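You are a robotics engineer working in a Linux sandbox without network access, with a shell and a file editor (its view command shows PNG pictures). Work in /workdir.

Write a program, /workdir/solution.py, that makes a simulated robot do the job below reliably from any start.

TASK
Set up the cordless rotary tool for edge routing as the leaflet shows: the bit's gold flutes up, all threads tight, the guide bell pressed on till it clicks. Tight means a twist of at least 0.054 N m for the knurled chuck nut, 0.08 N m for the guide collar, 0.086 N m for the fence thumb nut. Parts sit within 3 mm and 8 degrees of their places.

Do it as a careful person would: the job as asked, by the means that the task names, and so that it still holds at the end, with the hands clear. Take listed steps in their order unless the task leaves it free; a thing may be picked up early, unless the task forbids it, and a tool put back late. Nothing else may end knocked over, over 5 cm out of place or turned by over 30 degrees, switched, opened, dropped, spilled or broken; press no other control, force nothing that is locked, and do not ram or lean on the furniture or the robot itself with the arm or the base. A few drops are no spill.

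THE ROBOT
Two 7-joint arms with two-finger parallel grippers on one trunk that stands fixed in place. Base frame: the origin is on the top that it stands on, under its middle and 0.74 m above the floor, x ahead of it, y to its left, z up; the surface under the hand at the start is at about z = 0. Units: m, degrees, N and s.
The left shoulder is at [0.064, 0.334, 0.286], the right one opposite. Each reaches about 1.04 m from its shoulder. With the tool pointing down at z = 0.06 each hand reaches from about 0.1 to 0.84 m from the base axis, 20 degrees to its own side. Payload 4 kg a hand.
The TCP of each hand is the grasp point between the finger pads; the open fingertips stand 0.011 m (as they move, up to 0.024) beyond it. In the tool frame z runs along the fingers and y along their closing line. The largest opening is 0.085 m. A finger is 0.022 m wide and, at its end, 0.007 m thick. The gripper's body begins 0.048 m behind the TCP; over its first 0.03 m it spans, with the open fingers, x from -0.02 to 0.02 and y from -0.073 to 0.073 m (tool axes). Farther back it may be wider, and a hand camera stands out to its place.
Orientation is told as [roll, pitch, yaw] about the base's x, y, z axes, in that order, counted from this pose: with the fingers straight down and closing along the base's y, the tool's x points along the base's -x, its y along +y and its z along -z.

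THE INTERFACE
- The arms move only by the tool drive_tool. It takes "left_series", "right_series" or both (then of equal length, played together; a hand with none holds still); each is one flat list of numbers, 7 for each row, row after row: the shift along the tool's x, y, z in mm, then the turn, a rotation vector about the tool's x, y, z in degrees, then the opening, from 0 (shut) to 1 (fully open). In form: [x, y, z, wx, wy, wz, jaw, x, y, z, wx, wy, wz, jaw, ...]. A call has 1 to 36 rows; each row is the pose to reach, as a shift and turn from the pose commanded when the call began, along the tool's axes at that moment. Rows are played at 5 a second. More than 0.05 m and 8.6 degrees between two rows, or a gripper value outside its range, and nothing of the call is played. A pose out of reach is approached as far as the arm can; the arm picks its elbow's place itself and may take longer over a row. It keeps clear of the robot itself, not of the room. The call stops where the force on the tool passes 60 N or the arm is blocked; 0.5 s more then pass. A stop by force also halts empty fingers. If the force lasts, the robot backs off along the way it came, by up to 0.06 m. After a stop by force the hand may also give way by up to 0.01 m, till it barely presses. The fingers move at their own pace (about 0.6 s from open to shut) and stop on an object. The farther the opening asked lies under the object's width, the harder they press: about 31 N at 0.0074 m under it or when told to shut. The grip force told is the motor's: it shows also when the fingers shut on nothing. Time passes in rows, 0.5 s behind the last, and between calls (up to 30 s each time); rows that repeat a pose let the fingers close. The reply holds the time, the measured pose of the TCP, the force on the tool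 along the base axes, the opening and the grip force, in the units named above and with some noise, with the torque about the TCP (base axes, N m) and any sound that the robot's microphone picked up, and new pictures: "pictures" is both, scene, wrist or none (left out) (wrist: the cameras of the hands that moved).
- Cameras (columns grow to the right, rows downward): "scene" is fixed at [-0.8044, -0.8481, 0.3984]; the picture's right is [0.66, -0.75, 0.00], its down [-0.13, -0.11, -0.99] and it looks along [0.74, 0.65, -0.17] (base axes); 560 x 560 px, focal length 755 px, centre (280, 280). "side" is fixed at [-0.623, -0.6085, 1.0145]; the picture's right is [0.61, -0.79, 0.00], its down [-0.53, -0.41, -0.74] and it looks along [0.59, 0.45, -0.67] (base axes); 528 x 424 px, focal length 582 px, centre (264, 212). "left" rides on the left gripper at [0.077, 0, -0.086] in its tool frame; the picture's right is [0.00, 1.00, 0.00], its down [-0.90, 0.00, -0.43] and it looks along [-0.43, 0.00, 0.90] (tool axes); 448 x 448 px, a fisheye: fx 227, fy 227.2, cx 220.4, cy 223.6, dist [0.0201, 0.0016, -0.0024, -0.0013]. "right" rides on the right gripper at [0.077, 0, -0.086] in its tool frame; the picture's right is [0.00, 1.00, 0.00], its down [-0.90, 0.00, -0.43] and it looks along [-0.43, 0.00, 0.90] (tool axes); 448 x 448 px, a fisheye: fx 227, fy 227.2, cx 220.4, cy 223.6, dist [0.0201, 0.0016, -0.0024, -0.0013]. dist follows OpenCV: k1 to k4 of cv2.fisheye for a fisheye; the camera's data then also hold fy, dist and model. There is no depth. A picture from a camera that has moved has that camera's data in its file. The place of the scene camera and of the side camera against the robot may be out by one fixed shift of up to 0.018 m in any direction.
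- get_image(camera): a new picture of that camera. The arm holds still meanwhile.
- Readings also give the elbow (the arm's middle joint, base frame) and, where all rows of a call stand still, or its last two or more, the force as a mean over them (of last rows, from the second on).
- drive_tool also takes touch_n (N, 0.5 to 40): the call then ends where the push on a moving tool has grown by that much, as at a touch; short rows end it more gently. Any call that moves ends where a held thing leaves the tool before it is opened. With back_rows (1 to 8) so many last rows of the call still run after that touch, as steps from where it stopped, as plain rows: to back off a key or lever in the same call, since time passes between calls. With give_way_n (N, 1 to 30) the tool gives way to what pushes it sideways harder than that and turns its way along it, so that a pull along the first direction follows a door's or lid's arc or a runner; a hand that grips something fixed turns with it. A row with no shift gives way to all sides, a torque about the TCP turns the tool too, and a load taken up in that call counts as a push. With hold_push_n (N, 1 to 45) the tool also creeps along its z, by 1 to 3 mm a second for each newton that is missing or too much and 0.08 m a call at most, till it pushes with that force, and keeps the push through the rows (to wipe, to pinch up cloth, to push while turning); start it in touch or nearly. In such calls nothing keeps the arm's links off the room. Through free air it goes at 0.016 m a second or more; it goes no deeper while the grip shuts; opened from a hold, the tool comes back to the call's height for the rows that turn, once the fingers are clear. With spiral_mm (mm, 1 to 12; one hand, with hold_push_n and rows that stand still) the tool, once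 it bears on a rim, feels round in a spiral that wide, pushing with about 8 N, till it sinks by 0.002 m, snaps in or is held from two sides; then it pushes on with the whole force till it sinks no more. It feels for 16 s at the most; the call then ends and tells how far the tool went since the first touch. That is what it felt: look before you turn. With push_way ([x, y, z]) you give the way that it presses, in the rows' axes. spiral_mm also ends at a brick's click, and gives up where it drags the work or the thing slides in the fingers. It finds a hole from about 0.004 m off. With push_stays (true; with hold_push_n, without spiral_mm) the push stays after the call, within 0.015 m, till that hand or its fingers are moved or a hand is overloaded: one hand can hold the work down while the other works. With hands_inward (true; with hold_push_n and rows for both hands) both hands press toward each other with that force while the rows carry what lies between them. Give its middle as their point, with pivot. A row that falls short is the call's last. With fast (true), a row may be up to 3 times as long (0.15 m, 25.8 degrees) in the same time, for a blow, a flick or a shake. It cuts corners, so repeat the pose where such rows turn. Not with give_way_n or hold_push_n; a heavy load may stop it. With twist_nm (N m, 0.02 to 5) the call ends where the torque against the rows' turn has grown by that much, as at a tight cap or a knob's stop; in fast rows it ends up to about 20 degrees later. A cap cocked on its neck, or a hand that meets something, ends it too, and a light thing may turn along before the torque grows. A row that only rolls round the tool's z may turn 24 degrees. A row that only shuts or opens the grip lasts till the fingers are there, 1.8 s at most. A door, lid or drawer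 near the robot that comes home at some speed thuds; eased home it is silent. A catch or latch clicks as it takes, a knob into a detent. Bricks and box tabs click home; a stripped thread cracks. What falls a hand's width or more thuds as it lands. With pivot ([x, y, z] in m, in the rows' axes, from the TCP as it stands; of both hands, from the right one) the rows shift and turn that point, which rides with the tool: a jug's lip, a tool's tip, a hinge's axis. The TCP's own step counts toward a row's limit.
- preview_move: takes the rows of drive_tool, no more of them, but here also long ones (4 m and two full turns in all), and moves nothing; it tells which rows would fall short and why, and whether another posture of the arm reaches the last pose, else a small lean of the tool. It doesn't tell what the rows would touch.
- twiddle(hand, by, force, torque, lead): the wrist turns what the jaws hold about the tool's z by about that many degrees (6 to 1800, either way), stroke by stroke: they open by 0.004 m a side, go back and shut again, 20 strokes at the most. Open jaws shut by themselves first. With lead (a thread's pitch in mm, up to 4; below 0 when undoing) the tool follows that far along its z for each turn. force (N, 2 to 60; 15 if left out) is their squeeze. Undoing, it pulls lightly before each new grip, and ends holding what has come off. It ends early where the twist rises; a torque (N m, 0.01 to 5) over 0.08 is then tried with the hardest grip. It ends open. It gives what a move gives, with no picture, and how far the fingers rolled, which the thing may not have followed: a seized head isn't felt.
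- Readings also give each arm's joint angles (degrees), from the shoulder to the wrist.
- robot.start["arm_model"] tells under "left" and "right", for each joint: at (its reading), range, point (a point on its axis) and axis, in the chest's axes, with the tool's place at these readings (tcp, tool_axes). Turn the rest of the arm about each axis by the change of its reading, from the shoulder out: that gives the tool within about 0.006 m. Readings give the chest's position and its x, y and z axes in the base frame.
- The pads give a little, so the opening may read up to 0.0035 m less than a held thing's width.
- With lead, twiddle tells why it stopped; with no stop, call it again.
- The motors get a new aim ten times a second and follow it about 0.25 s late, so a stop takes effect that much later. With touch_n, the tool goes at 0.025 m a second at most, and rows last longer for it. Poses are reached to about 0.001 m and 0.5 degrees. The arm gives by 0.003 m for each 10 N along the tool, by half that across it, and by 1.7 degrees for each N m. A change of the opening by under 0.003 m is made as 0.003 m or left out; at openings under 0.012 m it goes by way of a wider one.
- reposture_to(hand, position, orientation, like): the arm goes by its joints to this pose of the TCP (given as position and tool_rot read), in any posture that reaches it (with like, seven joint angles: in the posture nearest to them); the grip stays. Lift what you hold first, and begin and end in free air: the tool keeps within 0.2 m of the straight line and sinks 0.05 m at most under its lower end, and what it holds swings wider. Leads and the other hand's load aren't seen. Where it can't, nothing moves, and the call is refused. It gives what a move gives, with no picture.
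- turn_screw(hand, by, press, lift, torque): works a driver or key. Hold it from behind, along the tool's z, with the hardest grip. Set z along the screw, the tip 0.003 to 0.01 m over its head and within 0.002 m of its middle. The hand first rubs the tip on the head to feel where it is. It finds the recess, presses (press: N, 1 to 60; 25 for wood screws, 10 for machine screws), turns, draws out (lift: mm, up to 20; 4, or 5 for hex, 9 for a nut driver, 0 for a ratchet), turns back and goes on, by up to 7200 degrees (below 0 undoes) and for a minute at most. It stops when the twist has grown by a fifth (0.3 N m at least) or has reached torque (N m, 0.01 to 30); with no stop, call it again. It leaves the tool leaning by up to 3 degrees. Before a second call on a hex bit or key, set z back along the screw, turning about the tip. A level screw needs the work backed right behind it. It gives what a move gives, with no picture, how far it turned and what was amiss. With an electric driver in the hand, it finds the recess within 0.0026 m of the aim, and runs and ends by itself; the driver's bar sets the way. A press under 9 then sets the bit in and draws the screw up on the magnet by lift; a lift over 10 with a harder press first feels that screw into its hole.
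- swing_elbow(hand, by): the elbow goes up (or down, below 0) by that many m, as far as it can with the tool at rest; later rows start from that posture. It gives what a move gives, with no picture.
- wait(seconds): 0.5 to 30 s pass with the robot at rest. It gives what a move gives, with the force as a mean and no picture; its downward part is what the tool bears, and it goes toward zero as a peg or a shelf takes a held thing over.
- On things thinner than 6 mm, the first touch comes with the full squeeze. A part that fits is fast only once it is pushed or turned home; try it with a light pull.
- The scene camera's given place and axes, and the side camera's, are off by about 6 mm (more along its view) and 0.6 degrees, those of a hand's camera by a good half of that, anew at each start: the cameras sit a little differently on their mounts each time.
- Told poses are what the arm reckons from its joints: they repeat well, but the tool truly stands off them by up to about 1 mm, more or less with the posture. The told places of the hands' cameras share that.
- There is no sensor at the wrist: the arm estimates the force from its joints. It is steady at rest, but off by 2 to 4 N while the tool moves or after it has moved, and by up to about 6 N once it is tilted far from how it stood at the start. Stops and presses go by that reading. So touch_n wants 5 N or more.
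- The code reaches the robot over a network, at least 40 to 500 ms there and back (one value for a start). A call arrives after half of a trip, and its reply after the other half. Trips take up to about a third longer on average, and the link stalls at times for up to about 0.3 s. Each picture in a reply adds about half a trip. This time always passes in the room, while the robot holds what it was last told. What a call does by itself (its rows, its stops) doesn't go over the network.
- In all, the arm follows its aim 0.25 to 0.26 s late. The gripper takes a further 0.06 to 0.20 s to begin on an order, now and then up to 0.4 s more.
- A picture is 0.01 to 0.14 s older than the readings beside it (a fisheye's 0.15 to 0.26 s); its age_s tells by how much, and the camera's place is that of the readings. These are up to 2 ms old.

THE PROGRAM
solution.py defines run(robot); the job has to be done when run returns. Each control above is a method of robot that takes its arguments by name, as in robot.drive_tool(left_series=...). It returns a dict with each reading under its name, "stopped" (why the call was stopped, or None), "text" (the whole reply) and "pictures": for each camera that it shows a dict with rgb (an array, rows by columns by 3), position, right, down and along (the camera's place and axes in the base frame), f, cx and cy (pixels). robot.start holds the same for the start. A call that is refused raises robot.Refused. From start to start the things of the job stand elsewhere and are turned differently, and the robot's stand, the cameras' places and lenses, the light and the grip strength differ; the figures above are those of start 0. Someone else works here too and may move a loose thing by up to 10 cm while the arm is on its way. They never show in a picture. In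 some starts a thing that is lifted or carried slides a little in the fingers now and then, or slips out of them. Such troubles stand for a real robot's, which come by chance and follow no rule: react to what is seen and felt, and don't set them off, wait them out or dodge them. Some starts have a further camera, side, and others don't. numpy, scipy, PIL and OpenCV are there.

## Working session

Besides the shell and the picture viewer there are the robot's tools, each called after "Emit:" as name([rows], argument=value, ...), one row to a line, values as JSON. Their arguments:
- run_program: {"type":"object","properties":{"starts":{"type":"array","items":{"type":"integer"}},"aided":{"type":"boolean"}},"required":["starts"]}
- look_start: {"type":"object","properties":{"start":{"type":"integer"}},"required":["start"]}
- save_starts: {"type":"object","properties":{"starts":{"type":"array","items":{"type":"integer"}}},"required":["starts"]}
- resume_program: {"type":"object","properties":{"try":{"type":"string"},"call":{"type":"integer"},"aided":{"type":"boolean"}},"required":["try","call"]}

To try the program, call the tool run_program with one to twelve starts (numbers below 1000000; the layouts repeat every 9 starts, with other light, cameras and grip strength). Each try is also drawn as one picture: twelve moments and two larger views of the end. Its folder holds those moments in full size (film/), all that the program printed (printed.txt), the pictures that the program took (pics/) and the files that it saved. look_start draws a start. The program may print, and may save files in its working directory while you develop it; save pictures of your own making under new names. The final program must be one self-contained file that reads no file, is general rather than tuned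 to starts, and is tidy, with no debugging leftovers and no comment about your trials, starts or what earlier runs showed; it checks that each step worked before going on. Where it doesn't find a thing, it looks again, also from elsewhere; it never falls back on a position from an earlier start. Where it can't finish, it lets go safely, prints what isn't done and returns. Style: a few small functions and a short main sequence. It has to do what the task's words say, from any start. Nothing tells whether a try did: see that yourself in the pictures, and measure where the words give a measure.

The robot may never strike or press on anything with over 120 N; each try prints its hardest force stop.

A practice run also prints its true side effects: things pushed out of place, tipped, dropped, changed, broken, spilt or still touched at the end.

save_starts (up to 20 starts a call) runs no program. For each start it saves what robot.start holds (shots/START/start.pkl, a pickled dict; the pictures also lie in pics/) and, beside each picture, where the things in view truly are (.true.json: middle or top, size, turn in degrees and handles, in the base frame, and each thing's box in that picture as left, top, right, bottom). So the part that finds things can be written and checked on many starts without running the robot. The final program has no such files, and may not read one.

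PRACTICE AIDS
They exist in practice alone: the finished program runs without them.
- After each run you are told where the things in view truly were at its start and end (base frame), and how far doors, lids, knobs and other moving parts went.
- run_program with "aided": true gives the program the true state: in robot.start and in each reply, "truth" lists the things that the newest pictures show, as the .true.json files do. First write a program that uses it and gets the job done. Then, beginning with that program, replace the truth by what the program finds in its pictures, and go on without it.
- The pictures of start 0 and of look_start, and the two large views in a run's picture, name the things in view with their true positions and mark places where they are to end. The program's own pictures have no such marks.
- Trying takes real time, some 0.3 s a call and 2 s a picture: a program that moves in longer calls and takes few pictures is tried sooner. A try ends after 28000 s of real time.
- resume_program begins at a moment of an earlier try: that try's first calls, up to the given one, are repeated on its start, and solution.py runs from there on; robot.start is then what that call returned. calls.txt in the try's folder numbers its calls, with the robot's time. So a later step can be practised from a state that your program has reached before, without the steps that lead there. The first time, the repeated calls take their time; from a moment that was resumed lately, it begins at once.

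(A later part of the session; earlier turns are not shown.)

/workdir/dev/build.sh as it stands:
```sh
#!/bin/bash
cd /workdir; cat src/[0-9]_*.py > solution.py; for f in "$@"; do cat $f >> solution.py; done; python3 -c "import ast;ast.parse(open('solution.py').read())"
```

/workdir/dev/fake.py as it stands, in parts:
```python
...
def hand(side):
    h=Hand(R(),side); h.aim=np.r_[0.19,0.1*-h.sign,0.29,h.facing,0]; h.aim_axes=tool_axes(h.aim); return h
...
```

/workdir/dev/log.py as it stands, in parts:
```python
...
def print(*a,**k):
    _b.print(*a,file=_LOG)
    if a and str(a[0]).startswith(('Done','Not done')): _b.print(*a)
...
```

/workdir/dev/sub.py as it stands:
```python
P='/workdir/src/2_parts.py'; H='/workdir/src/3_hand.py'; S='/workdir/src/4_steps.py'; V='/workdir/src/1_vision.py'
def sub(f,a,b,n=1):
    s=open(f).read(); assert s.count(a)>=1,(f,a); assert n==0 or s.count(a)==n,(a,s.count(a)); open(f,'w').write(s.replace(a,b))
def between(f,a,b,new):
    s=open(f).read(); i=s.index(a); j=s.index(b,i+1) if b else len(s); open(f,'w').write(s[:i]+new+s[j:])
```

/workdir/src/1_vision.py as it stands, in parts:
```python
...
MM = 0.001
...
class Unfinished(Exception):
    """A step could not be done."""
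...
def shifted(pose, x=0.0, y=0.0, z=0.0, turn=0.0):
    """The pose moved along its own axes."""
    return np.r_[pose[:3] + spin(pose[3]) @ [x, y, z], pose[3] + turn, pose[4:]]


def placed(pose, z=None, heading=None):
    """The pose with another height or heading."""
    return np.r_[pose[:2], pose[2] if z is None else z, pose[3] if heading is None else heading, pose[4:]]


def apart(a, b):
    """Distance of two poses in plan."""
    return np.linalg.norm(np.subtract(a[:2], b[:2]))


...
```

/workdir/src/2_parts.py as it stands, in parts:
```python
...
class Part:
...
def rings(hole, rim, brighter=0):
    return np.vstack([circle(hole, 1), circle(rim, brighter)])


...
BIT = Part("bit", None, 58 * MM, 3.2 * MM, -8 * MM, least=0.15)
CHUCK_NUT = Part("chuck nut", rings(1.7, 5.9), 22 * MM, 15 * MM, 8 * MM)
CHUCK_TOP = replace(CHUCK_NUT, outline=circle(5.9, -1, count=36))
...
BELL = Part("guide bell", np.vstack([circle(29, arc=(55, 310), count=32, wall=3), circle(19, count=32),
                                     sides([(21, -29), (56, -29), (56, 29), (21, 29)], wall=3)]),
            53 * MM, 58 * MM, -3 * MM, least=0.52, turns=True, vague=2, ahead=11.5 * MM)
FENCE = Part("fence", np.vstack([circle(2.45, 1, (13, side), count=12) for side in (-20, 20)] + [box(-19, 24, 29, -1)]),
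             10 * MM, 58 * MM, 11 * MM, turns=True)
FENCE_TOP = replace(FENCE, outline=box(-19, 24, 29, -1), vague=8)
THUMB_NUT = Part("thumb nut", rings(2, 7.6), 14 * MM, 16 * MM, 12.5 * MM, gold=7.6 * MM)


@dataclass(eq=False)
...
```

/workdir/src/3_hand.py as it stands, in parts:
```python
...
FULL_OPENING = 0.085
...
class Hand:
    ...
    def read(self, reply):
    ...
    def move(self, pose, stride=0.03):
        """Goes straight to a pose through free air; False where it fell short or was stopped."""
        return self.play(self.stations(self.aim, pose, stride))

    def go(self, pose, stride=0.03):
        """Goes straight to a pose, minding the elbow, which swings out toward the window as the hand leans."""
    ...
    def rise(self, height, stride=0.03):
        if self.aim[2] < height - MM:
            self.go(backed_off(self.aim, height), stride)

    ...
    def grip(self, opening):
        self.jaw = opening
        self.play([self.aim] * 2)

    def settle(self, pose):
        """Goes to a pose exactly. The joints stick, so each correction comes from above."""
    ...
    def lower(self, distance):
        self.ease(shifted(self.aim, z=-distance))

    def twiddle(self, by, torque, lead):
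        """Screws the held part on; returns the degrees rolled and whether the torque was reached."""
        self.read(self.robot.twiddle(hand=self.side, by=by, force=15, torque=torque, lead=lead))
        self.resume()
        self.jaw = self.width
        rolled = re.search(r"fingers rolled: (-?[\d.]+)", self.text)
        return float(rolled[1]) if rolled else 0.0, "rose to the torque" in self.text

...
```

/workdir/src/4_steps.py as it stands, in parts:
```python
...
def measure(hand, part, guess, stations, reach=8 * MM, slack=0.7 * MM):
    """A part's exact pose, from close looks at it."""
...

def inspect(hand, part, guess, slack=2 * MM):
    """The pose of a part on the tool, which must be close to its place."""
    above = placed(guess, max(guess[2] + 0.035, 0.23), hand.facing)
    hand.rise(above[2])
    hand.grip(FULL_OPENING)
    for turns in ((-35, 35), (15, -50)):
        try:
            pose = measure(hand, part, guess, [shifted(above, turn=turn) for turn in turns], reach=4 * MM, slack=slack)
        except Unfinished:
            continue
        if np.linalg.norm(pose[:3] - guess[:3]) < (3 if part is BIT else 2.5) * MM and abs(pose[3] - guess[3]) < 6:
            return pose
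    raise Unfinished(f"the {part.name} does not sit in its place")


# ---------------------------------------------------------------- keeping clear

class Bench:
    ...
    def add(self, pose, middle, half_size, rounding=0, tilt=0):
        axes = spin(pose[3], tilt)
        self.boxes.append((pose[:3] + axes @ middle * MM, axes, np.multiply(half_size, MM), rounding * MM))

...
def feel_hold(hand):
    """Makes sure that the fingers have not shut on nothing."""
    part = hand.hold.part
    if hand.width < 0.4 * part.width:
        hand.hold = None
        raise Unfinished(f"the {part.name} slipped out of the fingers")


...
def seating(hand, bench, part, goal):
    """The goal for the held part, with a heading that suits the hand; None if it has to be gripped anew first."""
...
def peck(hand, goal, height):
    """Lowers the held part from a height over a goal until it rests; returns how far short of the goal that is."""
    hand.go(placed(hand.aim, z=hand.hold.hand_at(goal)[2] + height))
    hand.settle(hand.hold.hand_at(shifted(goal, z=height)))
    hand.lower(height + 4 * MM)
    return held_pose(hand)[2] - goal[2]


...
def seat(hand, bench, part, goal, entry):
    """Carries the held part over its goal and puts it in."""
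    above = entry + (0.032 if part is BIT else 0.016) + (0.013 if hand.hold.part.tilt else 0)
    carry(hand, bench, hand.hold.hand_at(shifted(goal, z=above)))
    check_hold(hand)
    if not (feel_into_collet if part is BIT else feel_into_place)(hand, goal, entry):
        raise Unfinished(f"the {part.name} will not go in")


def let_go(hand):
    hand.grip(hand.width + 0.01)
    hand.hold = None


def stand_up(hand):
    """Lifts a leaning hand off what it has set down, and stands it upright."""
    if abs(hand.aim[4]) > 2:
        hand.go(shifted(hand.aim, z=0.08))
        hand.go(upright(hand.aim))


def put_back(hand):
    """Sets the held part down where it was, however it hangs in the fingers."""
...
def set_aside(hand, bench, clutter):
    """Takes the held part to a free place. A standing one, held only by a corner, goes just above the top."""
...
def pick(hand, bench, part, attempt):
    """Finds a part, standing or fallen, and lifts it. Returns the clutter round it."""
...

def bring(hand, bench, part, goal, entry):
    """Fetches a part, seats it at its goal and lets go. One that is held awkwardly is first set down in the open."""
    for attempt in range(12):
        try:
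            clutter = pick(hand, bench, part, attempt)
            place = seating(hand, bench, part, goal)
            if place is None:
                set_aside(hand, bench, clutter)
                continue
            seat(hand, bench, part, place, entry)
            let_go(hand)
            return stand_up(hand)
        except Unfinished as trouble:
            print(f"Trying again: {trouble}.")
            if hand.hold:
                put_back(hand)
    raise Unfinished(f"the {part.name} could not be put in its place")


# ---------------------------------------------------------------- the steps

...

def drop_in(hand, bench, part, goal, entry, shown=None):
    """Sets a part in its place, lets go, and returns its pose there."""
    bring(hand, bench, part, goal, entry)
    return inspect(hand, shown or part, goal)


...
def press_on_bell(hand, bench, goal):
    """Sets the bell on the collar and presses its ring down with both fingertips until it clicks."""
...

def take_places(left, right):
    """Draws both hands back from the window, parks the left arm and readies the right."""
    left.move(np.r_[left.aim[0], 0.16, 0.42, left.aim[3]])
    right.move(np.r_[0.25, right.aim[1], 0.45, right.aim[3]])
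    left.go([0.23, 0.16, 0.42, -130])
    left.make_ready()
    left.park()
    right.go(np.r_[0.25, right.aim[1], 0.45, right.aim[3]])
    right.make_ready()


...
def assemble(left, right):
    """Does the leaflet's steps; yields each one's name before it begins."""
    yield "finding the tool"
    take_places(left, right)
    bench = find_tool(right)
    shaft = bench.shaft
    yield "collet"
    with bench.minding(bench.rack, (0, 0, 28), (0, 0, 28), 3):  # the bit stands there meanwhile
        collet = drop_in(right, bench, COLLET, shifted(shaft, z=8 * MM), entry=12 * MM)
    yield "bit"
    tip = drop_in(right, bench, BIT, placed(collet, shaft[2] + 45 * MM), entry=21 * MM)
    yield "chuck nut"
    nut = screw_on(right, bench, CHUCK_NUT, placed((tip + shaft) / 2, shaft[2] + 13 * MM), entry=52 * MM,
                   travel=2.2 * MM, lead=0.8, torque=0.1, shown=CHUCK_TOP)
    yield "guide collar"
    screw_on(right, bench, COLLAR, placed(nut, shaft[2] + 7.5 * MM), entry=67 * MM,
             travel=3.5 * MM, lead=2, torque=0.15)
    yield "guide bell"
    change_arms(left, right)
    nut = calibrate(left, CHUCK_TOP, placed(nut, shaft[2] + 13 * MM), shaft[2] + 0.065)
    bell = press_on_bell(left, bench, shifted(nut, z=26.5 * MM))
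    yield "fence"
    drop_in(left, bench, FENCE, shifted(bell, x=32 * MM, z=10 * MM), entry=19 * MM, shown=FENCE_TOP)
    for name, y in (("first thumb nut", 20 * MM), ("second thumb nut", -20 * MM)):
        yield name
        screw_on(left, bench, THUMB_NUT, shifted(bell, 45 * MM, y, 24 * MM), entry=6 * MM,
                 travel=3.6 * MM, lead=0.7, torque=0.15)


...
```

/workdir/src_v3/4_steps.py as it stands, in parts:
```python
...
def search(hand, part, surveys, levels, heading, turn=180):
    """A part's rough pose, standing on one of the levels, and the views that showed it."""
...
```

```bash
cd /workdir; python3 - <<'E'
exec(open('dev/sub.py').read())
sub(P,'''THUMB_NUT = Part("thumb nut", rings(2, 7.6), 14 * MM, 16 * MM, 12.5 * MM, gold=7.6 * MM)
''','''THUMB_NUT = Part("thumb nut", rings(2, 7.6), 14 * MM, 16 * MM, 12.5 * MM, gold=7.6 * MM)
ON_TOOL = {CHUCK_NUT: CHUCK_TOP, FENCE: FENCE_TOP}  # parts whose holes are filled once they are fitted
''')
between(S,'def inspect(','# ---------------------------------------------------------------- keeping clear','''def sight_on_tool(hand, part, goal, within):
    """The pose of a part that is within a distance of its goal on the tool, or None. The hand is over the goal."""
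    above = placed(goal, max(goal[2] + 0.035, 0.23), hand.facing)
    hand.rise(above[2])
    hand.grip(FULL_OPENING)
    for turns in ((-35, 35), (15, -50)):
        with suppress(Unfinished):
            looks = [shifted(above, turn=turn) for turn in turns]
            pose = measure(hand, ON_TOOL.get(part, part), goal, looks, reach=4 * MM, slack=2 * MM)
            if np.linalg.norm(pose[:3] - goal[:3]) < within and abs(pose[3] - goal[3]) < 6:
                return pose
    return None


def inspect(hand, part, goal):
    """The pose of a part on the tool, which must be close to its goal. The bit has play till the nut is tight."""
    pose = sight_on_tool(hand, part, goal, (3 if part is BIT else 2.5) * MM)
    if pose is None:
        raise Unfinished(f"the {part.name} does not sit in its place")
    return pose


''')
sub(S,'''    if not (feel_into_collet if part is BIT else feel_into_place)(hand, goal, entry):
        raise Unfinished(f"the {part.name} will not go in")
''','''    if not (feel_into_collet if part is BIT else feel_into_place)(hand, goal, entry):
        raise Unfinished(f"the {part.name} will not go in")
    let_go(hand)
    stand_up(hand)
''')
sub(S,'''    hand.lower(height + 4 * MM)
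''','''    hand.lower(height + 4 * MM)
    feel_hold(hand)
''')
sub(S,'"""Carries the held part over its goal and puts it in."""','"""Carries the held part over its goal, puts it in and lets go."""')
between(S,'def bring(','# ---------------------------------------------------------------- the steps','''def bring(hand, bench, part, goal, entry, attempt):
    """Fetches a part and seats it. One that is held awkwardly is only set down in the open: then False."""
    clutter = pick(hand, bench, part, attempt)
    place = seating(hand, bench, part, goal)
    if place is None:
        set_aside(hand, bench, clutter)
    else:
        seat(hand, bench, part, place, entry)
    return place is not None


def recover(hand, part, goal):
    """Empties the hand after some trouble; True if the part rests at its goal all the same."""
    if hand.hold:
        put_back(hand)
    if hand.aim[2] < goal[2] - 0.03 or apart(hand.aim, goal) > 0.05:
        return False
    stand_up(hand)
    return sight_on_tool(hand, part, goal, 4.5 * MM) is not None


def fit(hand, bench, part, goal, entry, fasten=None):
    """Seats a part at its goal and has it fastened, which tells where it then belongs. Returns its pose there."""
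    seated = False
    for attempt in range(12):
        try:
            if seated or bring(hand, bench, part, goal, entry, attempt):
                return inspect(hand, part, fasten() if fasten else goal)
        except Unfinished as trouble:
            print(f"Trying again: {trouble}.")
            if seated and not fasten:
                break
            seated = recover(hand, part, goal)
    raise Unfinished(f"the {part.name} could not be put in its place")


''')
between(S,'def drop_in(','def take_places','''def tighten(hand, part, goal, travel, lead, torque):
    """Screws a part down by travel to its goal, until a second try finds it tight too."""
    over, turned = placed(goal, hand.aim[2], hand.facing), 0
    hand.go(over)
    hand.grip(part.jaw)
    for _ in range(8):
        hand.go(placed(goal, goal[2] + part.reach + max(travel - turned / 360 * lead * MM, 0), hand.aim[3]))
        rolled, tight = hand.twiddle(720, torque, lead)
        if tight and rolled < 15:
            return goal
        if hand.width < part.width / 2:
            break
        turned += rolled
    raise Unfinished(f"the {part.name} does not come tight")


def screw_on(hand, bench, part, goal, entry, travel, lead, torque):
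    """Sets a part on its thread and tightens it."""
    return fit(hand, bench, part, shifted(goal, z=travel), entry,
               partial(tighten, hand, part, goal, travel, lead, torque))


def press_bell(hand, goal):
    """Presses the bell's ring down with both fingertips until it clicks."""
    hand.rise(goal[2] + 0.03)
    hand.grip(0.041)
    hand.settle(shifted(goal, z=0.028))
    for _ in range(20):
        if re.search("snap|click", " ".join(hand.sounds)):
            return goal
        if hand.push > 52:
            break
        hand.move(shifted(hand.aim, z=-2 * MM))
    raise Unfinished("the bell does not click")


''')
sub(S,'collet = drop_in(','collet = fit(')
sub(S,'tip = drop_in(','tip = fit(')
sub(S,', shown=CHUCK_TOP)',')')
sub(S,'''    bell = press_on_bell(left, bench, shifted(nut, z=26.5 * MM))
''','''    bell = shifted(nut, z=26.5 * MM)
    left.sounds.clear()
    bell = fit(left, bench, BELL, shifted(bell, z=MM), entry=0.06, fasten=partial(press_bell, left, bell))
    bench.add(bell, (14, 0, 5), (43, 30, 20))
''')
sub(S,'drop_in(left, bench, FENCE, shifted(bell, x=32 * MM, z=10 * MM), entry=19 * MM, shown=FENCE_TOP)','fit(left, bench, FENCE, shifted(bell, x=32 * MM, z=10 * MM), entry=19 * MM)')
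E
dev/build.sh dev/log.py; grep -n "drop_in\|shown\b" src/*.py; awk 'length>120{print FILENAME": "FNR}' src/*.py; grep -h -m3 "fingers rolled" runs/049_start3/log.txt | cut -c1-170
```

```text
src/3_hand.py:239:            pixels = [view.remount(mount).project(laid(marks, pose)) - shown for view, shown in seen]
src/2_parts.py: 154
src/4_steps.py: 82
    ! #316 t=491 r [124.7 -49.9 188.8] [0.0, 0.4, 1.4] w 0.0219 fingers rolled: 720.0 | strokes: 5
    ! #318 t=531 r [124.6 -50.5 187.4] [1.7, 0.8, 1.8] w 0.0219 fingers rolled: 357.0 | strokes: 4 | stopped: the twist at the wrist rose to the torque asked for
    ! #320 t=543 r [124.7 -49.5 188. ] [1.6, 2.3, 0.0] w 0.0219 fingers rolled: 3.0 | strokes: 2 | stopped: the twist at the wrist rose to the torque asked for
```

```bash
cd /workdir && ls && ls src dev && wc -l src/*.py && cat dev/build.sh && awk 'length>120{print FILENAME": "FNR}' src/*.py
```

```text
dev
log.txt
pics
runs
shots
solution.py
src
src_v1
src_v2
src_v3
src_v4
src_v5
src_v6
start0
dev:
a.png
b.png
ba.py
base.py
build.sh
cam.py
cover.py
drops.py
e1.py
e2.py
exp.py
f.sh
fake.py
fit.py
k.py
last.sh
lay.py
lib.py
log.py
m_left.png
m_right.png
m_scene.png
mont.py
off.py
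pecks.sh
res.py
ring.py
sharp.py
sub.py
sum.py
sum2.sh
t1.py
t10.py
t2.py
t3.py
t4.py
t5.py
t6.py
t7.py
t8.py
t9.py
view.py

src:
1_vision.py
2_parts.py
3_hand.py
4_steps.py
  264 src/1_vision.py
  213 src/2_parts.py
  249 src/3_hand.py
  776 src/4_steps.py
 1502 total
#!/bin/bash
cd /workdir; cat src/[0-9]_*.py > solution.py; for f in "$@"; do cat $f >> solution.py; done; python3 -c "import ast;ast.parse(open('solution.py').read())"
src/2_parts.py: 154
src/4_steps.py: 82
```

```bash
cd /workdir && cat src/4_steps.py
```

```text
# ---------------------------------------------------------------- finding and measuring

SURVEYS = {  # pairs of hand poses from which the top is searched, the likeliest first
    "right": [[(0.19, 0.06, TRAVEL_Z, 180), (0.19, 0.18, TRAVEL_Z, 180)],
              [(0.18, 0.10, TRAVEL_Z, 90), (0.08, 0.10, TRAVEL_Z, 120)],
              [(0.20, -0.04, TRAVEL_Z, 200), (0.20, 0.04, TRAVEL_Z, 130)]],
    "left": [[(0.09, -0.13, TRAVEL_Z, -90), (0.20, -0.13, TRAVEL_Z, -90)],
             [(0.14, -0.12, TRAVEL_Z, -170), (0.18, -0.22, TRAVEL_Z, -170)],
             [(0.22, -0.22, TRAVEL_Z, -60), (0.26, -0.27, TRAVEL_Z, -90)]]}


def look_from(hand, stations):
    views = []
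    for station in stations:
        hand.move(station)
        views.append(hand.look())
    return views


def survey(hand, stations):
    with suppress(Unfinished):  # a view from short of there will do
        hand.travel(stations[0])
    return look_from(hand, stations)


def spot_standing(views, part, levels, heading, turn=180, allowed=None):
    """The best pose for a part that stands on one of the levels anywhere in a survey, and its score."""
    x, y, _ = np.mean([view.position for view in views], axis=0)
    return max((spot(views, part, np.r_[x, y, level + part.height, heading], 0.24, turn, allowed) for level in levels),
               key=lambda find: find[1])


def find_fixture(hand, part, surveys, heading, turn):
    """A fixture's rough pose, and the views that showed it."""
    for stations in surveys:
        views = survey(hand, stations)
        pose, score = spot_standing(views, part, [0.0], heading, turn)
        if score >= part.least:
            return pose, views
    raise Unfinished(f"the {part.name} is nowhere to be seen")


def look_closely(hand, bench, place):
    """Two views from low over a place, with the hand on whichever side has room; none if it has no room."""
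    for height, back, turn in product((0.1, 0.15, 0.2), (0.05, 0.11), (0, 45, -45, 90, -90, 135, -135, 180)):
        beside = shifted(np.r_[place[:2], height, wrapped(hand.facing + turn, hand.ahead), 0], x=-back)
        looks = [shifted(beside, turn=by) for by in (-35, 35)]
        route = bench.approach(hand, looks, looks[-1], FULL_OPENING)
        if route:
            hand.follow(route)
            return look_from(hand, looks)
    return []


def find_fallen(hand, bench, part, views):
    """The shape and pose of a part that has fallen over, or None."""
    for place in suspects(views, part, partial(bench.may_be, hand, None)) if part in FALLEN else ():
        close = look_closely(hand, bench, place)
        found = close and sight_fallen(close, part, place, bench.level)
        if found:
            return found
    return None


def find_part(hand, bench, part, attempt):
    """A loose part's shape and pose, standing or fallen, and the survey that showed it."""
    surveys, levels = SURVEYS[hand.side], [0.0]
    if part in (COLLET, BIT, CHUCK_NUT):
        over = placed(bench.rack, 0.13)
        surveys = [[placed(shifted(over, x=x), heading=hand.facing) for x in (0.045, -0.025)]] + surveys
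        levels = {COLLET: [RACK.height + MM, 0.0], BIT: [RACK.height], CHUCK_NUT: [RACK.height, 0.0]}[part]
    for stations in surveys[attempt // 2:] + surveys[:attempt // 2]:
        views = survey(hand, stations)
        pose, score = spot_standing(views, part, levels, hand.facing, allowed=partial(bench.may_be, hand, part))
        doubtful = score < part.least + (0.15 if attempt else 0)
        found = doubtful and find_fallen(hand, bench, part, views)
        if found:
            return *found, views
        if score >= part.least:
            return part, pose if bench.is_on_rack(pose[:3]) else placed(pose, bench.level(pose[:3]) + part.height), views
    raise Unfinished(f"the {part.name} is nowhere to be seen")


def measure(hand, part, guess, stations, reach=8 * MM, slack=0.7 * MM):
    """A part's exact pose, from close looks at it."""
    views = look_from(hand, stations)
    if part is BIT:
        pose = cross_flutes(views, guess)
    else:
        sightings = [(view, sight(view, part, guess, reach)) for view in views]
        sightings = [sighting for sighting in sightings if sighting[1] is not None]
        pose = hand.triangulate(part, sightings, guess, slack) if len(sightings) >= min(2, len(views)) else None
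    if pose is None:
        raise Unfinished(f"the {part.name} is not where it should be")
    return pose


def calibrate(hand, part, guess, height):
    """Measures a round face on the tool from five sides, which also shows how the camera sits."""
    above = placed(guess, height, hand.facing)
    stations = [shifted(above, y=0.06 * hand.sign, z=0.05)] + [shifted(above, turn=turn) for turn in (-45, 0, 45)]
    stations.append(shifted(above, z=0.06))
    hand.travel(stations[0])
    return measure(hand, part, guess, stations, reach=14 * MM, slack=0.3 * MM)


def sight_on_tool(hand, part, goal, within):
    """The pose of a part that is within a distance of its goal on the tool, or None. The hand is over the goal."""
    above = placed(goal, max(goal[2] + 0.035, 0.23), hand.facing)
    hand.rise(above[2])
    hand.grip(FULL_OPENING)
    for turns in ((-35, 35), (15, -50)):
        with suppress(Unfinished):
            looks = [shifted(above, turn=turn) for turn in turns]
            pose = measure(hand, ON_TOOL.get(part, part), goal, looks, reach=4 * MM, slack=2 * MM)
            if np.linalg.norm(pose[:3] - goal[:3]) < within and abs(pose[3] - goal[3]) < 6:
                return pose
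    return None


def inspect(hand, part, goal):
    """The pose of a part on the tool, which must be close to its goal. The bit has play till the nut is tight."""
    pose = sight_on_tool(hand, part, goal, (3 if part is BIT else 2.5) * MM)
    if pose is None:
        raise Unfinished(f"the {part.name} does not sit in its place")
    return pose


# ---------------------------------------------------------------- keeping clear

class Bench:
    """The fixtures, and rounded boxes round all that the hands must stay clear of."""

    def __init__(self, shaft, rack, leaflet):
        self.shaft, self.rack = shaft, rack
        self.boxes, self.failed_grips = [], []
        pegs = [shifted(rack, x=x * MM, z=11 * MM)[:3] for x in (-50, 0, 50)]
        self.pegs = np.array(sorted(pegs, key=partial(apart, shaft)))  # the collet's and bit's sleeves, and a pin
        foot, origin = placed(shaft, z=0), np.zeros(4)
        self.add(foot, (0, 0, 23), (43, 43, 23))                  # the stand
        self.add(foot, (0, 0, 120), (0, 0, 60), 25)               # the tool
        self.add(leaflet, (100, 0, 150), (100, 212, 150), 3, leaflet[4])
        self.add(origin, (520, 0, 500), (100, 1000, 500))         # the window
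        self.add(origin, (0, 0, 15), (0, 0, 15), 52)              # the trunk's foot, its plate and its pole
        self.add(origin, (30, 0, 75), (40, 32, 18))
        self.add(origin, (0, 0, 180), (0, 0, 90), 22)
        for side in (-1, 1):                                      # the arms' feet
            self.add(origin, (60, 332 * side, 150), (0, 0, 150), 52)

    def add(self, pose, middle, half_size, rounding=0, tilt=0):
        axes = spin(pose[3], tilt)
        self.boxes.append((pose[:3] + axes @ middle * MM, axes, np.multiply(half_size, MM), rounding * MM))

    @contextmanager
    def minding(self, *box):
        """Keeps clear of one more box for a while."""
        index = len(self.boxes)
        self.add(*box)
        yield
        del self.boxes[index]

    def distance(self, points):
        return np.min([np.linalg.norm(np.maximum(np.abs((points - middle) @ axes) - half_size, 0), axis=-1) - rounding
                       for middle, axes, half_size, rounding in self.boxes], axis=0)

    def may_be(self, hand, standing, points):
        """Whether a part that a hand can fetch could be at each point, standing or (with None for it) fallen."""
        beside = [np.linalg.norm((points - sleeve)[..., :2], axis=-1) > 7 * MM for sleeve in self.pegs[:2]]
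        free = np.all([self.distance(np.minimum(points, [1, 1, 0.02])) > MM, hand.works_at(points), *beside], axis=0)
        return self.is_on_rack(points) & (standing in (COLLET, BIT)) | free & (standing is not BIT)

    def is_mostly_bare(self, points):
        return (self.distance(points) > 0.02) & is_within(points, self.shaft, (0.35, 0.17))

    def peg_gap(self, part, grip):
        """How far the fingers stay off the rack's pegs as they come down to a grip pose and shut."""
        x, y, z = ((self.pegs - grip[:3]) @ tool_axes(grip)).T
        beside = np.max([abs(x) - FINGER_WIDTH / 2, part.width / 2 - abs(y), abs(y) - part.jaw / 2 - 8 * MM], axis=0)
        return np.maximum(beside - 3.5 * MM, z - FINGER_LENGTH).min()

    def has_failed(self, grip):
        return any((np.abs(grip - failed) < [0.005, 0.005, 0.01, 25, 5]).all() for failed in self.failed_grips)

    def is_on_rack(self, points):
        return is_within(points, self.rack, (0.085, 0.02))

    def level(self, points):
        """The height of what is under each point: the rack, the stand's foot plate or the bare top."""
        return RACK.height * self.is_on_rack(points) + 6 * MM * is_within(points, self.shaft, (0.065, 0.041))

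    def clearance(self, hand, path, jaw=None):
        poses = np.vstack([path[-1], *(np.linspace(a, b, 10) for a, b in zip(path, path[1:]))])
        spheres = np.vstack([hand.bulk(pose, jaw) for pose in poses])
        return (self.distance(spheres[:, :3]) - spheres[:, 3]).min()

    def approach(self, hand, path, grip, jaw, margin=4 * MM):
        """A clear route to the start of a path that ends over a grip pose, or None."""
        if all(hand.can_turn_to(pose[3]) for pose in path) and self.clearance(hand, [path[-1], grip], jaw) > margin:
            for route in hand.routes(path[0]):
                if (self.clearance(hand, route[-2:] + path, hand.jaw) > margin
                        and hand.can_follow(route + path + [grip], jaw)):
                    return route
        return None


def crowding(hand, clutter, pose, tallest=0.037):
    """The most clutter under any piece of the hand that comes low enough to meet a loose part."""
    return max((clutter.under(sphere, np.linspace(-0.02, 0.02, 9))
                for sphere in hand.bulk(pose) if sphere[2] - sphere[3] < tallest), default=0)


def tip_depth(lean):
    """How far the fingertips' lower corners reach below the TCP."""
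    return FINGER_LENGTH * np.cos(np.radians(lean)) + FINGER_WIDTH / 2 * abs(np.sin(np.radians(lean)))


def tilt_along(pose, heading):
    """How far a part is tipped toward a heading, once the fingers have squared it."""
    return with_lean(pose)[4] * np.sign(np.cos(np.radians(heading - pose[3])))


def grip_pose(part, pose, heading, lean):
    """Where the hand stands to grip a standing part. When it leans, its fingertips' corners hold the part."""
    edge = np.copysign(FINGER_WIDTH / 2, lean)
    spot_held = placed(shifted(pose, x=part.ahead, z=part.reach - FINGER_LENGTH), heading=heading)
    corner = shifted(spot_held, x=edge * np.cos(np.radians(2 * lean)))
    return np.r_[corner[:3] - tool_axes([*corner, lean]) @ [edge, 0, FINGER_LENGTH], heading, lean]


def fallen_grip(bench, part, pose, least_bite, heading, lean, slide=None):
    """Where the hand stands to grip a fallen part, or None if the fingertips cannot get far enough round it there.

    The grip is slid along the part (a short one: along the pads), or else leaves its foot free for standing on.
    """
    axes = spin(*pose[3:])
    pinch = pose[:3] + axes @ [part.ahead, part.aside, part.reach]
    pinch += (slide or 0) * (axes[:, 2] if part.askew < 90 else spin(heading)[:, 0])
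    tcp = pinch + [0, 0, max(tip_depth(lean) - max(part.lies, 6 * MM), 0)]
    if slide is None:
        lowest = (tcp - pose[:3]) @ axes[:, 2] + part.height - tip_depth(lean - tilt_along(pose, heading))
        tcp += axes[:, 2] * max(part.floor - lowest, 0)
    tips = block(np.linspace(-11, 11, 5), np.linspace(-1, 1, 7) * (part.jaw / 2 / MM + 8), [FINGER_LENGTH / MM])
    tips = tips @ tool_axes([*tcp, heading, lean]).T
    tcp[2] = max(tcp[2], *bench.level(tcp + tips) - tips[:, 2])
    bite = pinch[2] - tcp[2] + tip_depth(lean)  # flat fingertips ride over a thin part, their corners don't
    return np.r_[tcp, heading, lean] if bite > max(least_bite, 0 if lean else 3 * MM) else None


def grip_cost(hand, bench, part, pose, clutter, grip):
    """How little room a grip leaves the fingers, the camera and the hand, and how far it turns the wrist."""
    pads = (part.width / 2 + np.arange(5, 15, 3) * MM) * [[-1], [1]]
    room = bench.clearance(hand, [backed_off(grip, 0.12), grip], part.jaw)
    return (4 * clutter.under(placed(pose, heading=grip[3]), np.arange(-12, 13, 4) * MM, pads.ravel())
            + clutter.under(grip, np.arange(50, 101, 10) * MM, np.arange(-40, 41, 10) * MM)
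            + 60 * max(0.03 - room, 0) + max(2.5 - bench.peg_gap(part, grip) / MM, 0)
            + abs(grip[3] - hand.facing) / 180)


def standing_grips(hand, part, pose):
    """Sets of poses in which a standing part can be gripped: upright ones first, then ever more leaning ones."""
    for leans in ((0,), (15, -15), (25, -25), (35, -35)):
        step = 15 if not part.turns else 90 if part is FENCE and leans[0] else 360
        headings = wrapped(pose[3] + np.arange(0, 360, step), hand.ahead)
        yield [grip_pose(part, pose, heading, lean) for heading, lean in product(headings, leans)
               if part.turns or abs(heading - hand.facing) <= 135]


def righting_grips(hand, bench, part, pose, clutter, most_crowding):
    """The poses in which a fallen part can be gripped so that the hand can then turn it upright."""
    grips = [fallen_grip(bench, part, pose, 1.5 * MM, wrapped(pose[3] + turn, hand.ahead), lean)
             for turn, lean in zip((0, 180), part.leans) if pose[4] == part.tilt]
    return [grip for grip in grips if grip is not None and crowding(hand, clutter, grip) < most_crowding]


def fallen_grips(hand, bench, part, pose, clutter):
    """Sets of poses in which a fallen part can be gripped: those that can right it first, then ones to move it by."""
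    yield righting_grips(hand, bench, part, pose, clutter, 0.25)
    for bite, lean, turn in product((3 * MM, 1.5 * MM), (0, 27, 38), np.arange(0, part.askew + 1, 15)):
        headings = {*wrapped(pose[3] + np.array([turn, -turn, 180 + turn, 180 - turn]), hand.ahead)}
        grips = [fallen_grip(bench, part, pose, bite, *way) for way in product(headings, {lean, -lean}, part.slides)]
        yield [grip for grip in grips if grip is not None]


def hover_over(part, grip):
    return backed_off(grip, max(HOVER_Z, grip[2] + (0.05 if part.tilt else 0.035)))


def way_to(hand, bench, part, grip, margin):
    """The poses from which the hand looks at a part before it grips it, and a clear route there; or None."""
    hover = hover_over(part, grip)
< truncated lines 293-431 >
...e fingers missed the {part.name}")
    bench.failed_grips.pop()
    hand.hold = hold_at(hand, part, pose, np.r_[pose[:3], hand.aim[3], tilt_along(pose, hand.aim[3])])


def carry(hand, bench, above):
    """Carries the held part low across the top, and lifts it only beside the tool."""
    over = np.r_[above[:3], hand.aim[3:]]
    for low in np.linspace(placed(over, z=hand.aim[2]), hand.aim, 25):
        route = [low, placed(low, z=above[2]), over, placed(over, heading=above[3]), above]
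        if (apart(low, bench.shaft) > 0.08 + hand.hold.part.width
                and bench.clearance(hand, [hand.aim, *route[:2]], hand.width) > 8 * MM
                and hand.can_follow(route, hand.jaw)):
            return hand.follow(route)
    hand.travel(above)


def seating(hand, bench, part, goal):
    """The goal for the held part, with a heading that suits the hand; None if it has to be gripped anew first."""
    hold = hand.hold
    goal = placed(goal, goal[2] + hold.part.height - part.height, goal[3] if part.turns else hand.facing)
    if not hold.part.tilt:
        return goal if abs(hand.aim[4]) < 2 else None
    if not hold.frees_foot() or (part.turns and (hold.part.aside or hold.origin[4] < 0)):
        return None
    for turn in [0] if part.turns else sorted(range(-300, 301, 15), key=abs):
        path = [hold.hand_at(shifted(goal, z=rise, turn=turn)) for rise in (0.09, 0)]
        if (hand.can_turn_to(path[0][3]) and bench.clearance(hand, path) > 0.015
                and hand.can_follow([upright(path[0]), *path], hand.jaw)):
            return shifted(goal, turn=turn)
    return None


def peck(hand, goal, height):
    """Lowers the held part from a height over a goal until it rests; returns how far short of the goal that is."""
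    hand.go(placed(hand.aim, z=hand.hold.hand_at(goal)[2] + height))
    hand.settle(hand.hold.hand_at(shifted(goal, z=height)))
    hand.lower(height + 4 * MM)
    feel_hold(hand)
    return held_pose(hand)[2] - goal[2]


def feel_into_place(hand, goal, entry):
    """Lowers the held part from entry above its goal until it rests there, feeling round where it catches."""
    height = entry + 4 * MM
    for x, y in np.multiply(PECKS, 1 + hand.hold.part.width / 0.04):
        short = peck(hand, shifted(goal, x, y), height)
        if short < max(1.8 * MM, 0.3 * min(entry, 0.02)):
            return True
        height = short + 3 * MM
    return False


def feel_into_collet(hand, goal, entry):
    """The bit may have slid or tipped unseen. If it stops short, it has to sink far below a touch of the rim."""
    height, rim = entry + 0.02, 0
    if peck(hand, goal, height) < 2.5 * MM:
        return True
    for x, y in [(0, 2.5 * MM), *np.multiply(PECKS, (2, 0.8))]:
        short = peck(hand, shifted(goal, x, y), height)
        if short < rim - 0.8 * entry:
            return True
        rim = short if short > rim - 2 * MM else rim
        height = max(rim, entry) + 3 * MM
    return False


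def seat(hand, bench, part, goal, entry):
    """Carries the held part over its goal, puts it in and lets go."""
    above = entry + (0.032 if part is BIT else 0.016) + (0.013 if hand.hold.part.tilt else 0)
    carry(hand, bench, hand.hold.hand_at(shifted(goal, z=above)))
    check_hold(hand)
    if not (feel_into_collet if part is BIT else feel_into_place)(hand, goal, entry):
        raise Unfinished(f"the {part.name} will not go in")
    let_go(hand)
    stand_up(hand)


def let_go(hand):
    hand.grip(hand.width + 0.01)
    hand.hold = None


def stand_up(hand):
    """Lifts a leaning hand off what it has set down, and stands it upright."""
    if abs(hand.aim[4]) > 2:
        hand.go(shifted(hand.aim, z=0.08))
        hand.go(upright(hand.aim))


def put_back(hand):
    """Sets the held part down where it was, however it hangs in the fingers."""
    above = hand.hold.hand_at(shifted(hand.hold.origin, z=0.03))
    if apart(above, hand.aim) > 5 * MM:
        hand.travel(above)
    hand.settle(above)
    hand.lower(0.034)
    let_go(hand)


def free_spots(hand, bench, clutter):
    """Places on the bare top for the held part, the barest and nearest first."""
    origin, width = hand.hold.origin, hand.hold.part.width
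    patch, steps = np.linspace(-1, 1, 11) * (width / 2 + 0.022), np.arange(-0.28, 0.29, 0.02)

    def cost(place):
        on_the_way = [clutter.under(point, patch) for point in np.linspace(origin, place, 12)]
        return 10 * on_the_way[-1] + apart(place, origin) * (1 + (5 if origin[4] else 50) * np.mean(on_the_way))

    places = [placed(origin + [x, y, 0, 0, 0], z=0.05) for x, y in product(steps, steps)]
    return sorted((place for place in places if 0.3 < apart(place, hand.shoulder) < 0.68
                   and bench.distance(place[:3]) > 0.08 and clutter.under(place, patch) < 0.3), key=cost)


def ways_down(hand, spot_at):
    """Ways to set the held part down at a spot, standing if the hold allows it: its pose, and the hand's route."""
    hold, part = hand.hold, hand.hold.part
    tilt, back = 0 if hold.can_stand() else hold.origin[4], 180 * (hold.origin[4] < 0)
    headings = hand.ahead + np.arange(-150, 151, 20) if part.tilt else [hold.origin[3]]
    for heading in sorted(headings, key=lambda heading: abs(wrapped(heading + back - hand.facing))):
        down = hold.hand_at(np.r_[spot_at[:2], part.lies if tilt else part.height, heading, tilt])
        down[2] = max(down[2], tip_depth(down[4]))
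        above = placed(down, z=hand.aim[2])
        turning = [np.r_[above[:3], hand.aim[3:]], upright(placed(above, heading=hand.aim[3])), upright(above)]
        yield np.r_[spot_at[:2], part.lies if tilt else 0, heading + back, part.tilt if tilt else 0], [
            *(turning if part.tilt else []), above, down]


def plan_set_down(hand, bench, clutter):
    """A clear route that takes the held part to the bare top, where the next grip can take it upright."""
    part = hand.hold.part
    length, width = np.linspace(-1, 1, 11) * [[part.height if part.tilt else 0], [part.jaw / 2 + 0.01]]
    for tallest, spot_at in product((0.075, 0.037), free_spots(hand, bench, clutter)):
        for pose, route in ways_down(hand, spot_at):
            down = route[-1]
            if (clutter.under(pose, length, width) < 0.15 and crowding(hand, clutter, down, tallest) < 0.15
                    and bench.clearance(hand, [backed_off(down, 0.1), down], part.jaw) > 7 * MM
                    and bench.clearance(hand, [hand.aim, *route], hand.width) > 2 * MM
                    and (not pose[4] or any(way_to(hand, bench, part, grip, 0.015)
                                            for grip in righting_grips(hand, bench, part, pose, clutter, 0.1)))
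                    and hand.can_follow([*route, route[-2], upright(route[-2])], hand.jaw)):
                return route
    raise Unfinished(f"there is no room to set the {part.name} down")


def set_aside(hand, bench, clutter):
    """Takes the held part to a free place. A standing one, held only by a corner, goes just above the top."""
    *route, down = plan_set_down(hand, bench, clutter)
    hand.follow(route, stride=0.015)
    feel_hold(hand)
    hand.ease(shifted(down, z=-4 * MM))
    let_go(hand)
    stand_up(hand)


def draw_back(hand, bench, height):
    """Draws the hand back along its fingers, and stands it upright where there is room for that."""
    hand.rise(height, stride=0.015)
    if abs(hand.aim[4]) > 2 and bench.clearance(hand, [hand.aim, upright(hand.aim)], hand.width) > 4 * MM:
        hand.go(upright(hand.aim))


def pick(hand, bench, part, attempt):
    """Finds a part, standing or fallen, and lifts it. Returns the clutter round it."""
    draw_back(hand, bench, HOVER_Z)
    hand.rise(0.12)
    hand.grip(FULL_OPENING)
    shape, pose, views = find_part(hand, bench, part, attempt)
    clutter = Clutter(survey(hand, SURVEYS[hand.side][0]) if shape.tilt else views, pose, bench.is_mostly_bare)
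    grip, looks, route = plan_grip(hand, bench, shape, pose, clutter)
    hand.follow(route)
    if not shape.tilt:
        guess, pose = pose, measure(hand, part, pose, looks)
        grip = grip_pose(part, pose, grip[3] + part.turns * wrapped(pose[3] - guess[3]), grip[4])
    take(hand, bench, shape, pose, grip)
    if shape.tilt:
        hand.go(shifted(hand.aim, z=0.01), stride=0.003)
        hand.go(hover_over(shape, grip), stride=0.015)
        draw_back(hand, bench, 0)
    elif grip[4]:
        hand.go(shifted(hand.aim, z=5 * MM), stride=0.003)
    else:
        hand.go(shifted(hand.aim, z=0.03), stride=0.005)
        check_hold(hand)
    feel_hold(hand)
    return clutter


def bring(hand, bench, part, goal, entry, attempt):
    """Fetches a part and seats it. One that is held awkwardly is only set down in the open: then False."""
    clutter = pick(hand, bench, part, attempt)
    place = seating(hand, bench, part, goal)
    if place is None:
        set_aside(hand, bench, clutter)
    else:
        seat(hand, bench, part, place, entry)
    return place is not None


def recover(hand, part, goal):
    """Empties the hand after some trouble; True if the part rests at its goal all the same."""
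    if hand.hold:
        put_back(hand)
    if hand.aim[2] < goal[2] - 0.03 or apart(hand.aim, goal) > 0.05:
        return False
    stand_up(hand)
    return sight_on_tool(hand, part, goal, 4.5 * MM) is not None


def fit(hand, bench, part, goal, entry, fasten=None):
    """Seats a part at its goal and has it fastened, which tells where it then belongs. Returns its pose there."""
    seated = False
    for attempt in range(12):
        try:
            if seated or bring(hand, bench, part, goal, entry, attempt):
                return inspect(hand, part, fasten() if fasten else goal)
        except Unfinished as trouble:
            print(f"Trying again: {trouble}.")
            if seated and not fasten:
                break
            seated = recover(hand, part, goal)
    raise Unfinished(f"the {part.name} could not be put in its place")


# ---------------------------------------------------------------- the steps

def find_tool(hand):
    """Finds the tool in its stand and the rack of small parts."""
    surveys = [[(0.19, -0.08, TRAVEL_Z, 180), (0.19, 0.05, TRAVEL_Z, 180)]] + SURVEYS[hand.side]
    stand, _ = find_fixture(hand, STAND, surveys, -90, turn=45)
    rack, views = find_fixture(hand, RACK, SURVEYS[hand.side], stand[3], turn=90)
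    shaft = calibrate(hand, SHAFT, placed(stand, z=SHAFT.height), SHAFT.height + 0.03)
    views = [view.remount(hand.mount) for view in views]
    rack = fit_edges(views, RACK, spot(views, RACK, rack, 0.02, turn=6)[0], IN_PLAN[:, :4])
    leaflet, _ = spot(views, LEAFLET, np.r_[rack[0] + 0.06, rack[1], 0, 0, 27], 0.1, turn=15)
    return Bench(shaft, rack, leaflet)


def tighten(hand, part, goal, travel, lead, torque):
    """Screws a part down by travel to its goal, until a second try finds it tight too."""
    over, turned = placed(goal, hand.aim[2], hand.facing), 0
    hand.go(over)
    hand.grip(part.jaw)
    for _ in range(8):
        hand.go(placed(goal, goal[2] + part.reach + max(travel - turned / 360 * lead * MM, 0), hand.aim[3]))
        rolled, tight = hand.twiddle(720, torque, lead)
        if tight and rolled < 15:
            return goal
        if hand.width < part.width / 2:
            break
        turned += rolled
    raise Unfinished(f"the {part.name} does not come tight")


def screw_on(hand, bench, part, goal, entry, travel, lead, torque):
    """Sets a part on its thread and tightens it."""
    return fit(hand, bench, part, shifted(goal, z=travel), entry,
               partial(tighten, hand, part, goal, travel, lead, torque))


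def press_bell(hand, goal):
    """Presses the bell's ring down with both fingertips until it clicks."""
    hand.rise(goal[2] + 0.03)
    hand.grip(0.041)
    hand.settle(shifted(goal, z=0.028))
    for _ in range(20):
        if re.search("snap|click", " ".join(hand.sounds)):
            return goal
        if hand.push > 52:
            break
        hand.move(shifted(hand.aim, z=-2 * MM))
    raise Unfinished("the bell does not click")


def take_places(left, right):
    """Draws both hands back from the window, parks the left arm and readies the right."""
    left.move(np.r_[left.aim[0], 0.16, 0.42, left.aim[3]])
    right.move(np.r_[0.25, right.aim[1], 0.45, right.aim[3]])
    left.go([0.23, 0.16, 0.42, -130])
    left.make_ready()
    left.park()
    right.go(np.r_[0.25, right.aim[1], 0.45, right.aim[3]])
    right.make_ready()


def change_arms(left, right):
    right.rise(0.35)
    right.go([0.23, -0.16, 0.42, 130])
    right.park()
    left.go([0.06, 0.57, 0.42, 0])
    left.make_ready()


def assemble(left, right):
    """Does the leaflet's steps; yields each one's name before it begins."""
    yield "finding the tool"
    take_places(left, right)
    bench = find_tool(right)
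    shaft = bench.shaft
    yield "collet"
    with bench.minding(bench.rack, (0, 0, 28), (0, 0, 28), 3):  # the bit stands there meanwhile
        collet = fit(right, bench, COLLET, shifted(shaft, z=8 * MM), entry=12 * MM)
    yield "bit"
    tip = fit(right, bench, BIT, placed(collet, shaft[2] + 45 * MM), entry=21 * MM)
    yield "chuck nut"
    nut = screw_on(right, bench, CHUCK_NUT, placed((tip + shaft) / 2, shaft[2] + 13 * MM), entry=52 * MM,
                   travel=2.2 * MM, lead=0.8, torque=0.1)
    yield "guide collar"
    screw_on(right, bench, COLLAR, placed(nut, shaft[2] + 7.5 * MM), entry=67 * MM,
             travel=3.5 * MM, lead=2, torque=0.15)
    yield "guide bell"
    change_arms(left, right)
    nut = calibrate(left, CHUCK_TOP, placed(nut, shaft[2] + 13 * MM), shaft[2] + 0.065)
    bell = shifted(nut, z=26.5 * MM)
    left.sounds.clear()
    bell = fit(left, bench, BELL, shifted(bell, z=MM), entry=0.06, fasten=partial(press_bell, left, bell))
    bench.add(bell, (14, 0, 5), (43, 30, 20))
    yield "fence"
    fit(left, bench, FENCE, shifted(bell, x=32 * MM, z=10 * MM), entry=19 * MM)
    for name, y in (("first thumb nut", 20 * MM), ("second thumb nut", -20 * MM)):
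        yield name
        screw_on(left, bench, THUMB_NUT, shifted(bell, 45 * MM, y, 24 * MM), entry=6 * MM,
                 travel=3.6 * MM, lead=0.7, torque=0.15)


def withdraw(hand):
    """Sets down what the hand may still hold, and lifts it clear."""
    try:
        if hand.hold:
            put_back(hand)
        hand.rise(0.35)
    except (Unfinished, hand.robot.Refused) as trouble:
        print(f"The {hand.side} hand stays where it is: {trouble}.")


def run(robot):
    left, right = Hand(robot, "left"), Hand(robot, "right")
    step = None
    try:
        for step in assemble(left, right):
            print(f"Step: {step}")
        print("Done: the tool is set up for edge routing.")
    except (Unfinished, robot.Refused) as trouble:
        print(f"Not done: {step}, and the steps after it ({trouble}).")
    for hand in (left, right):
        withdraw(hand)
```

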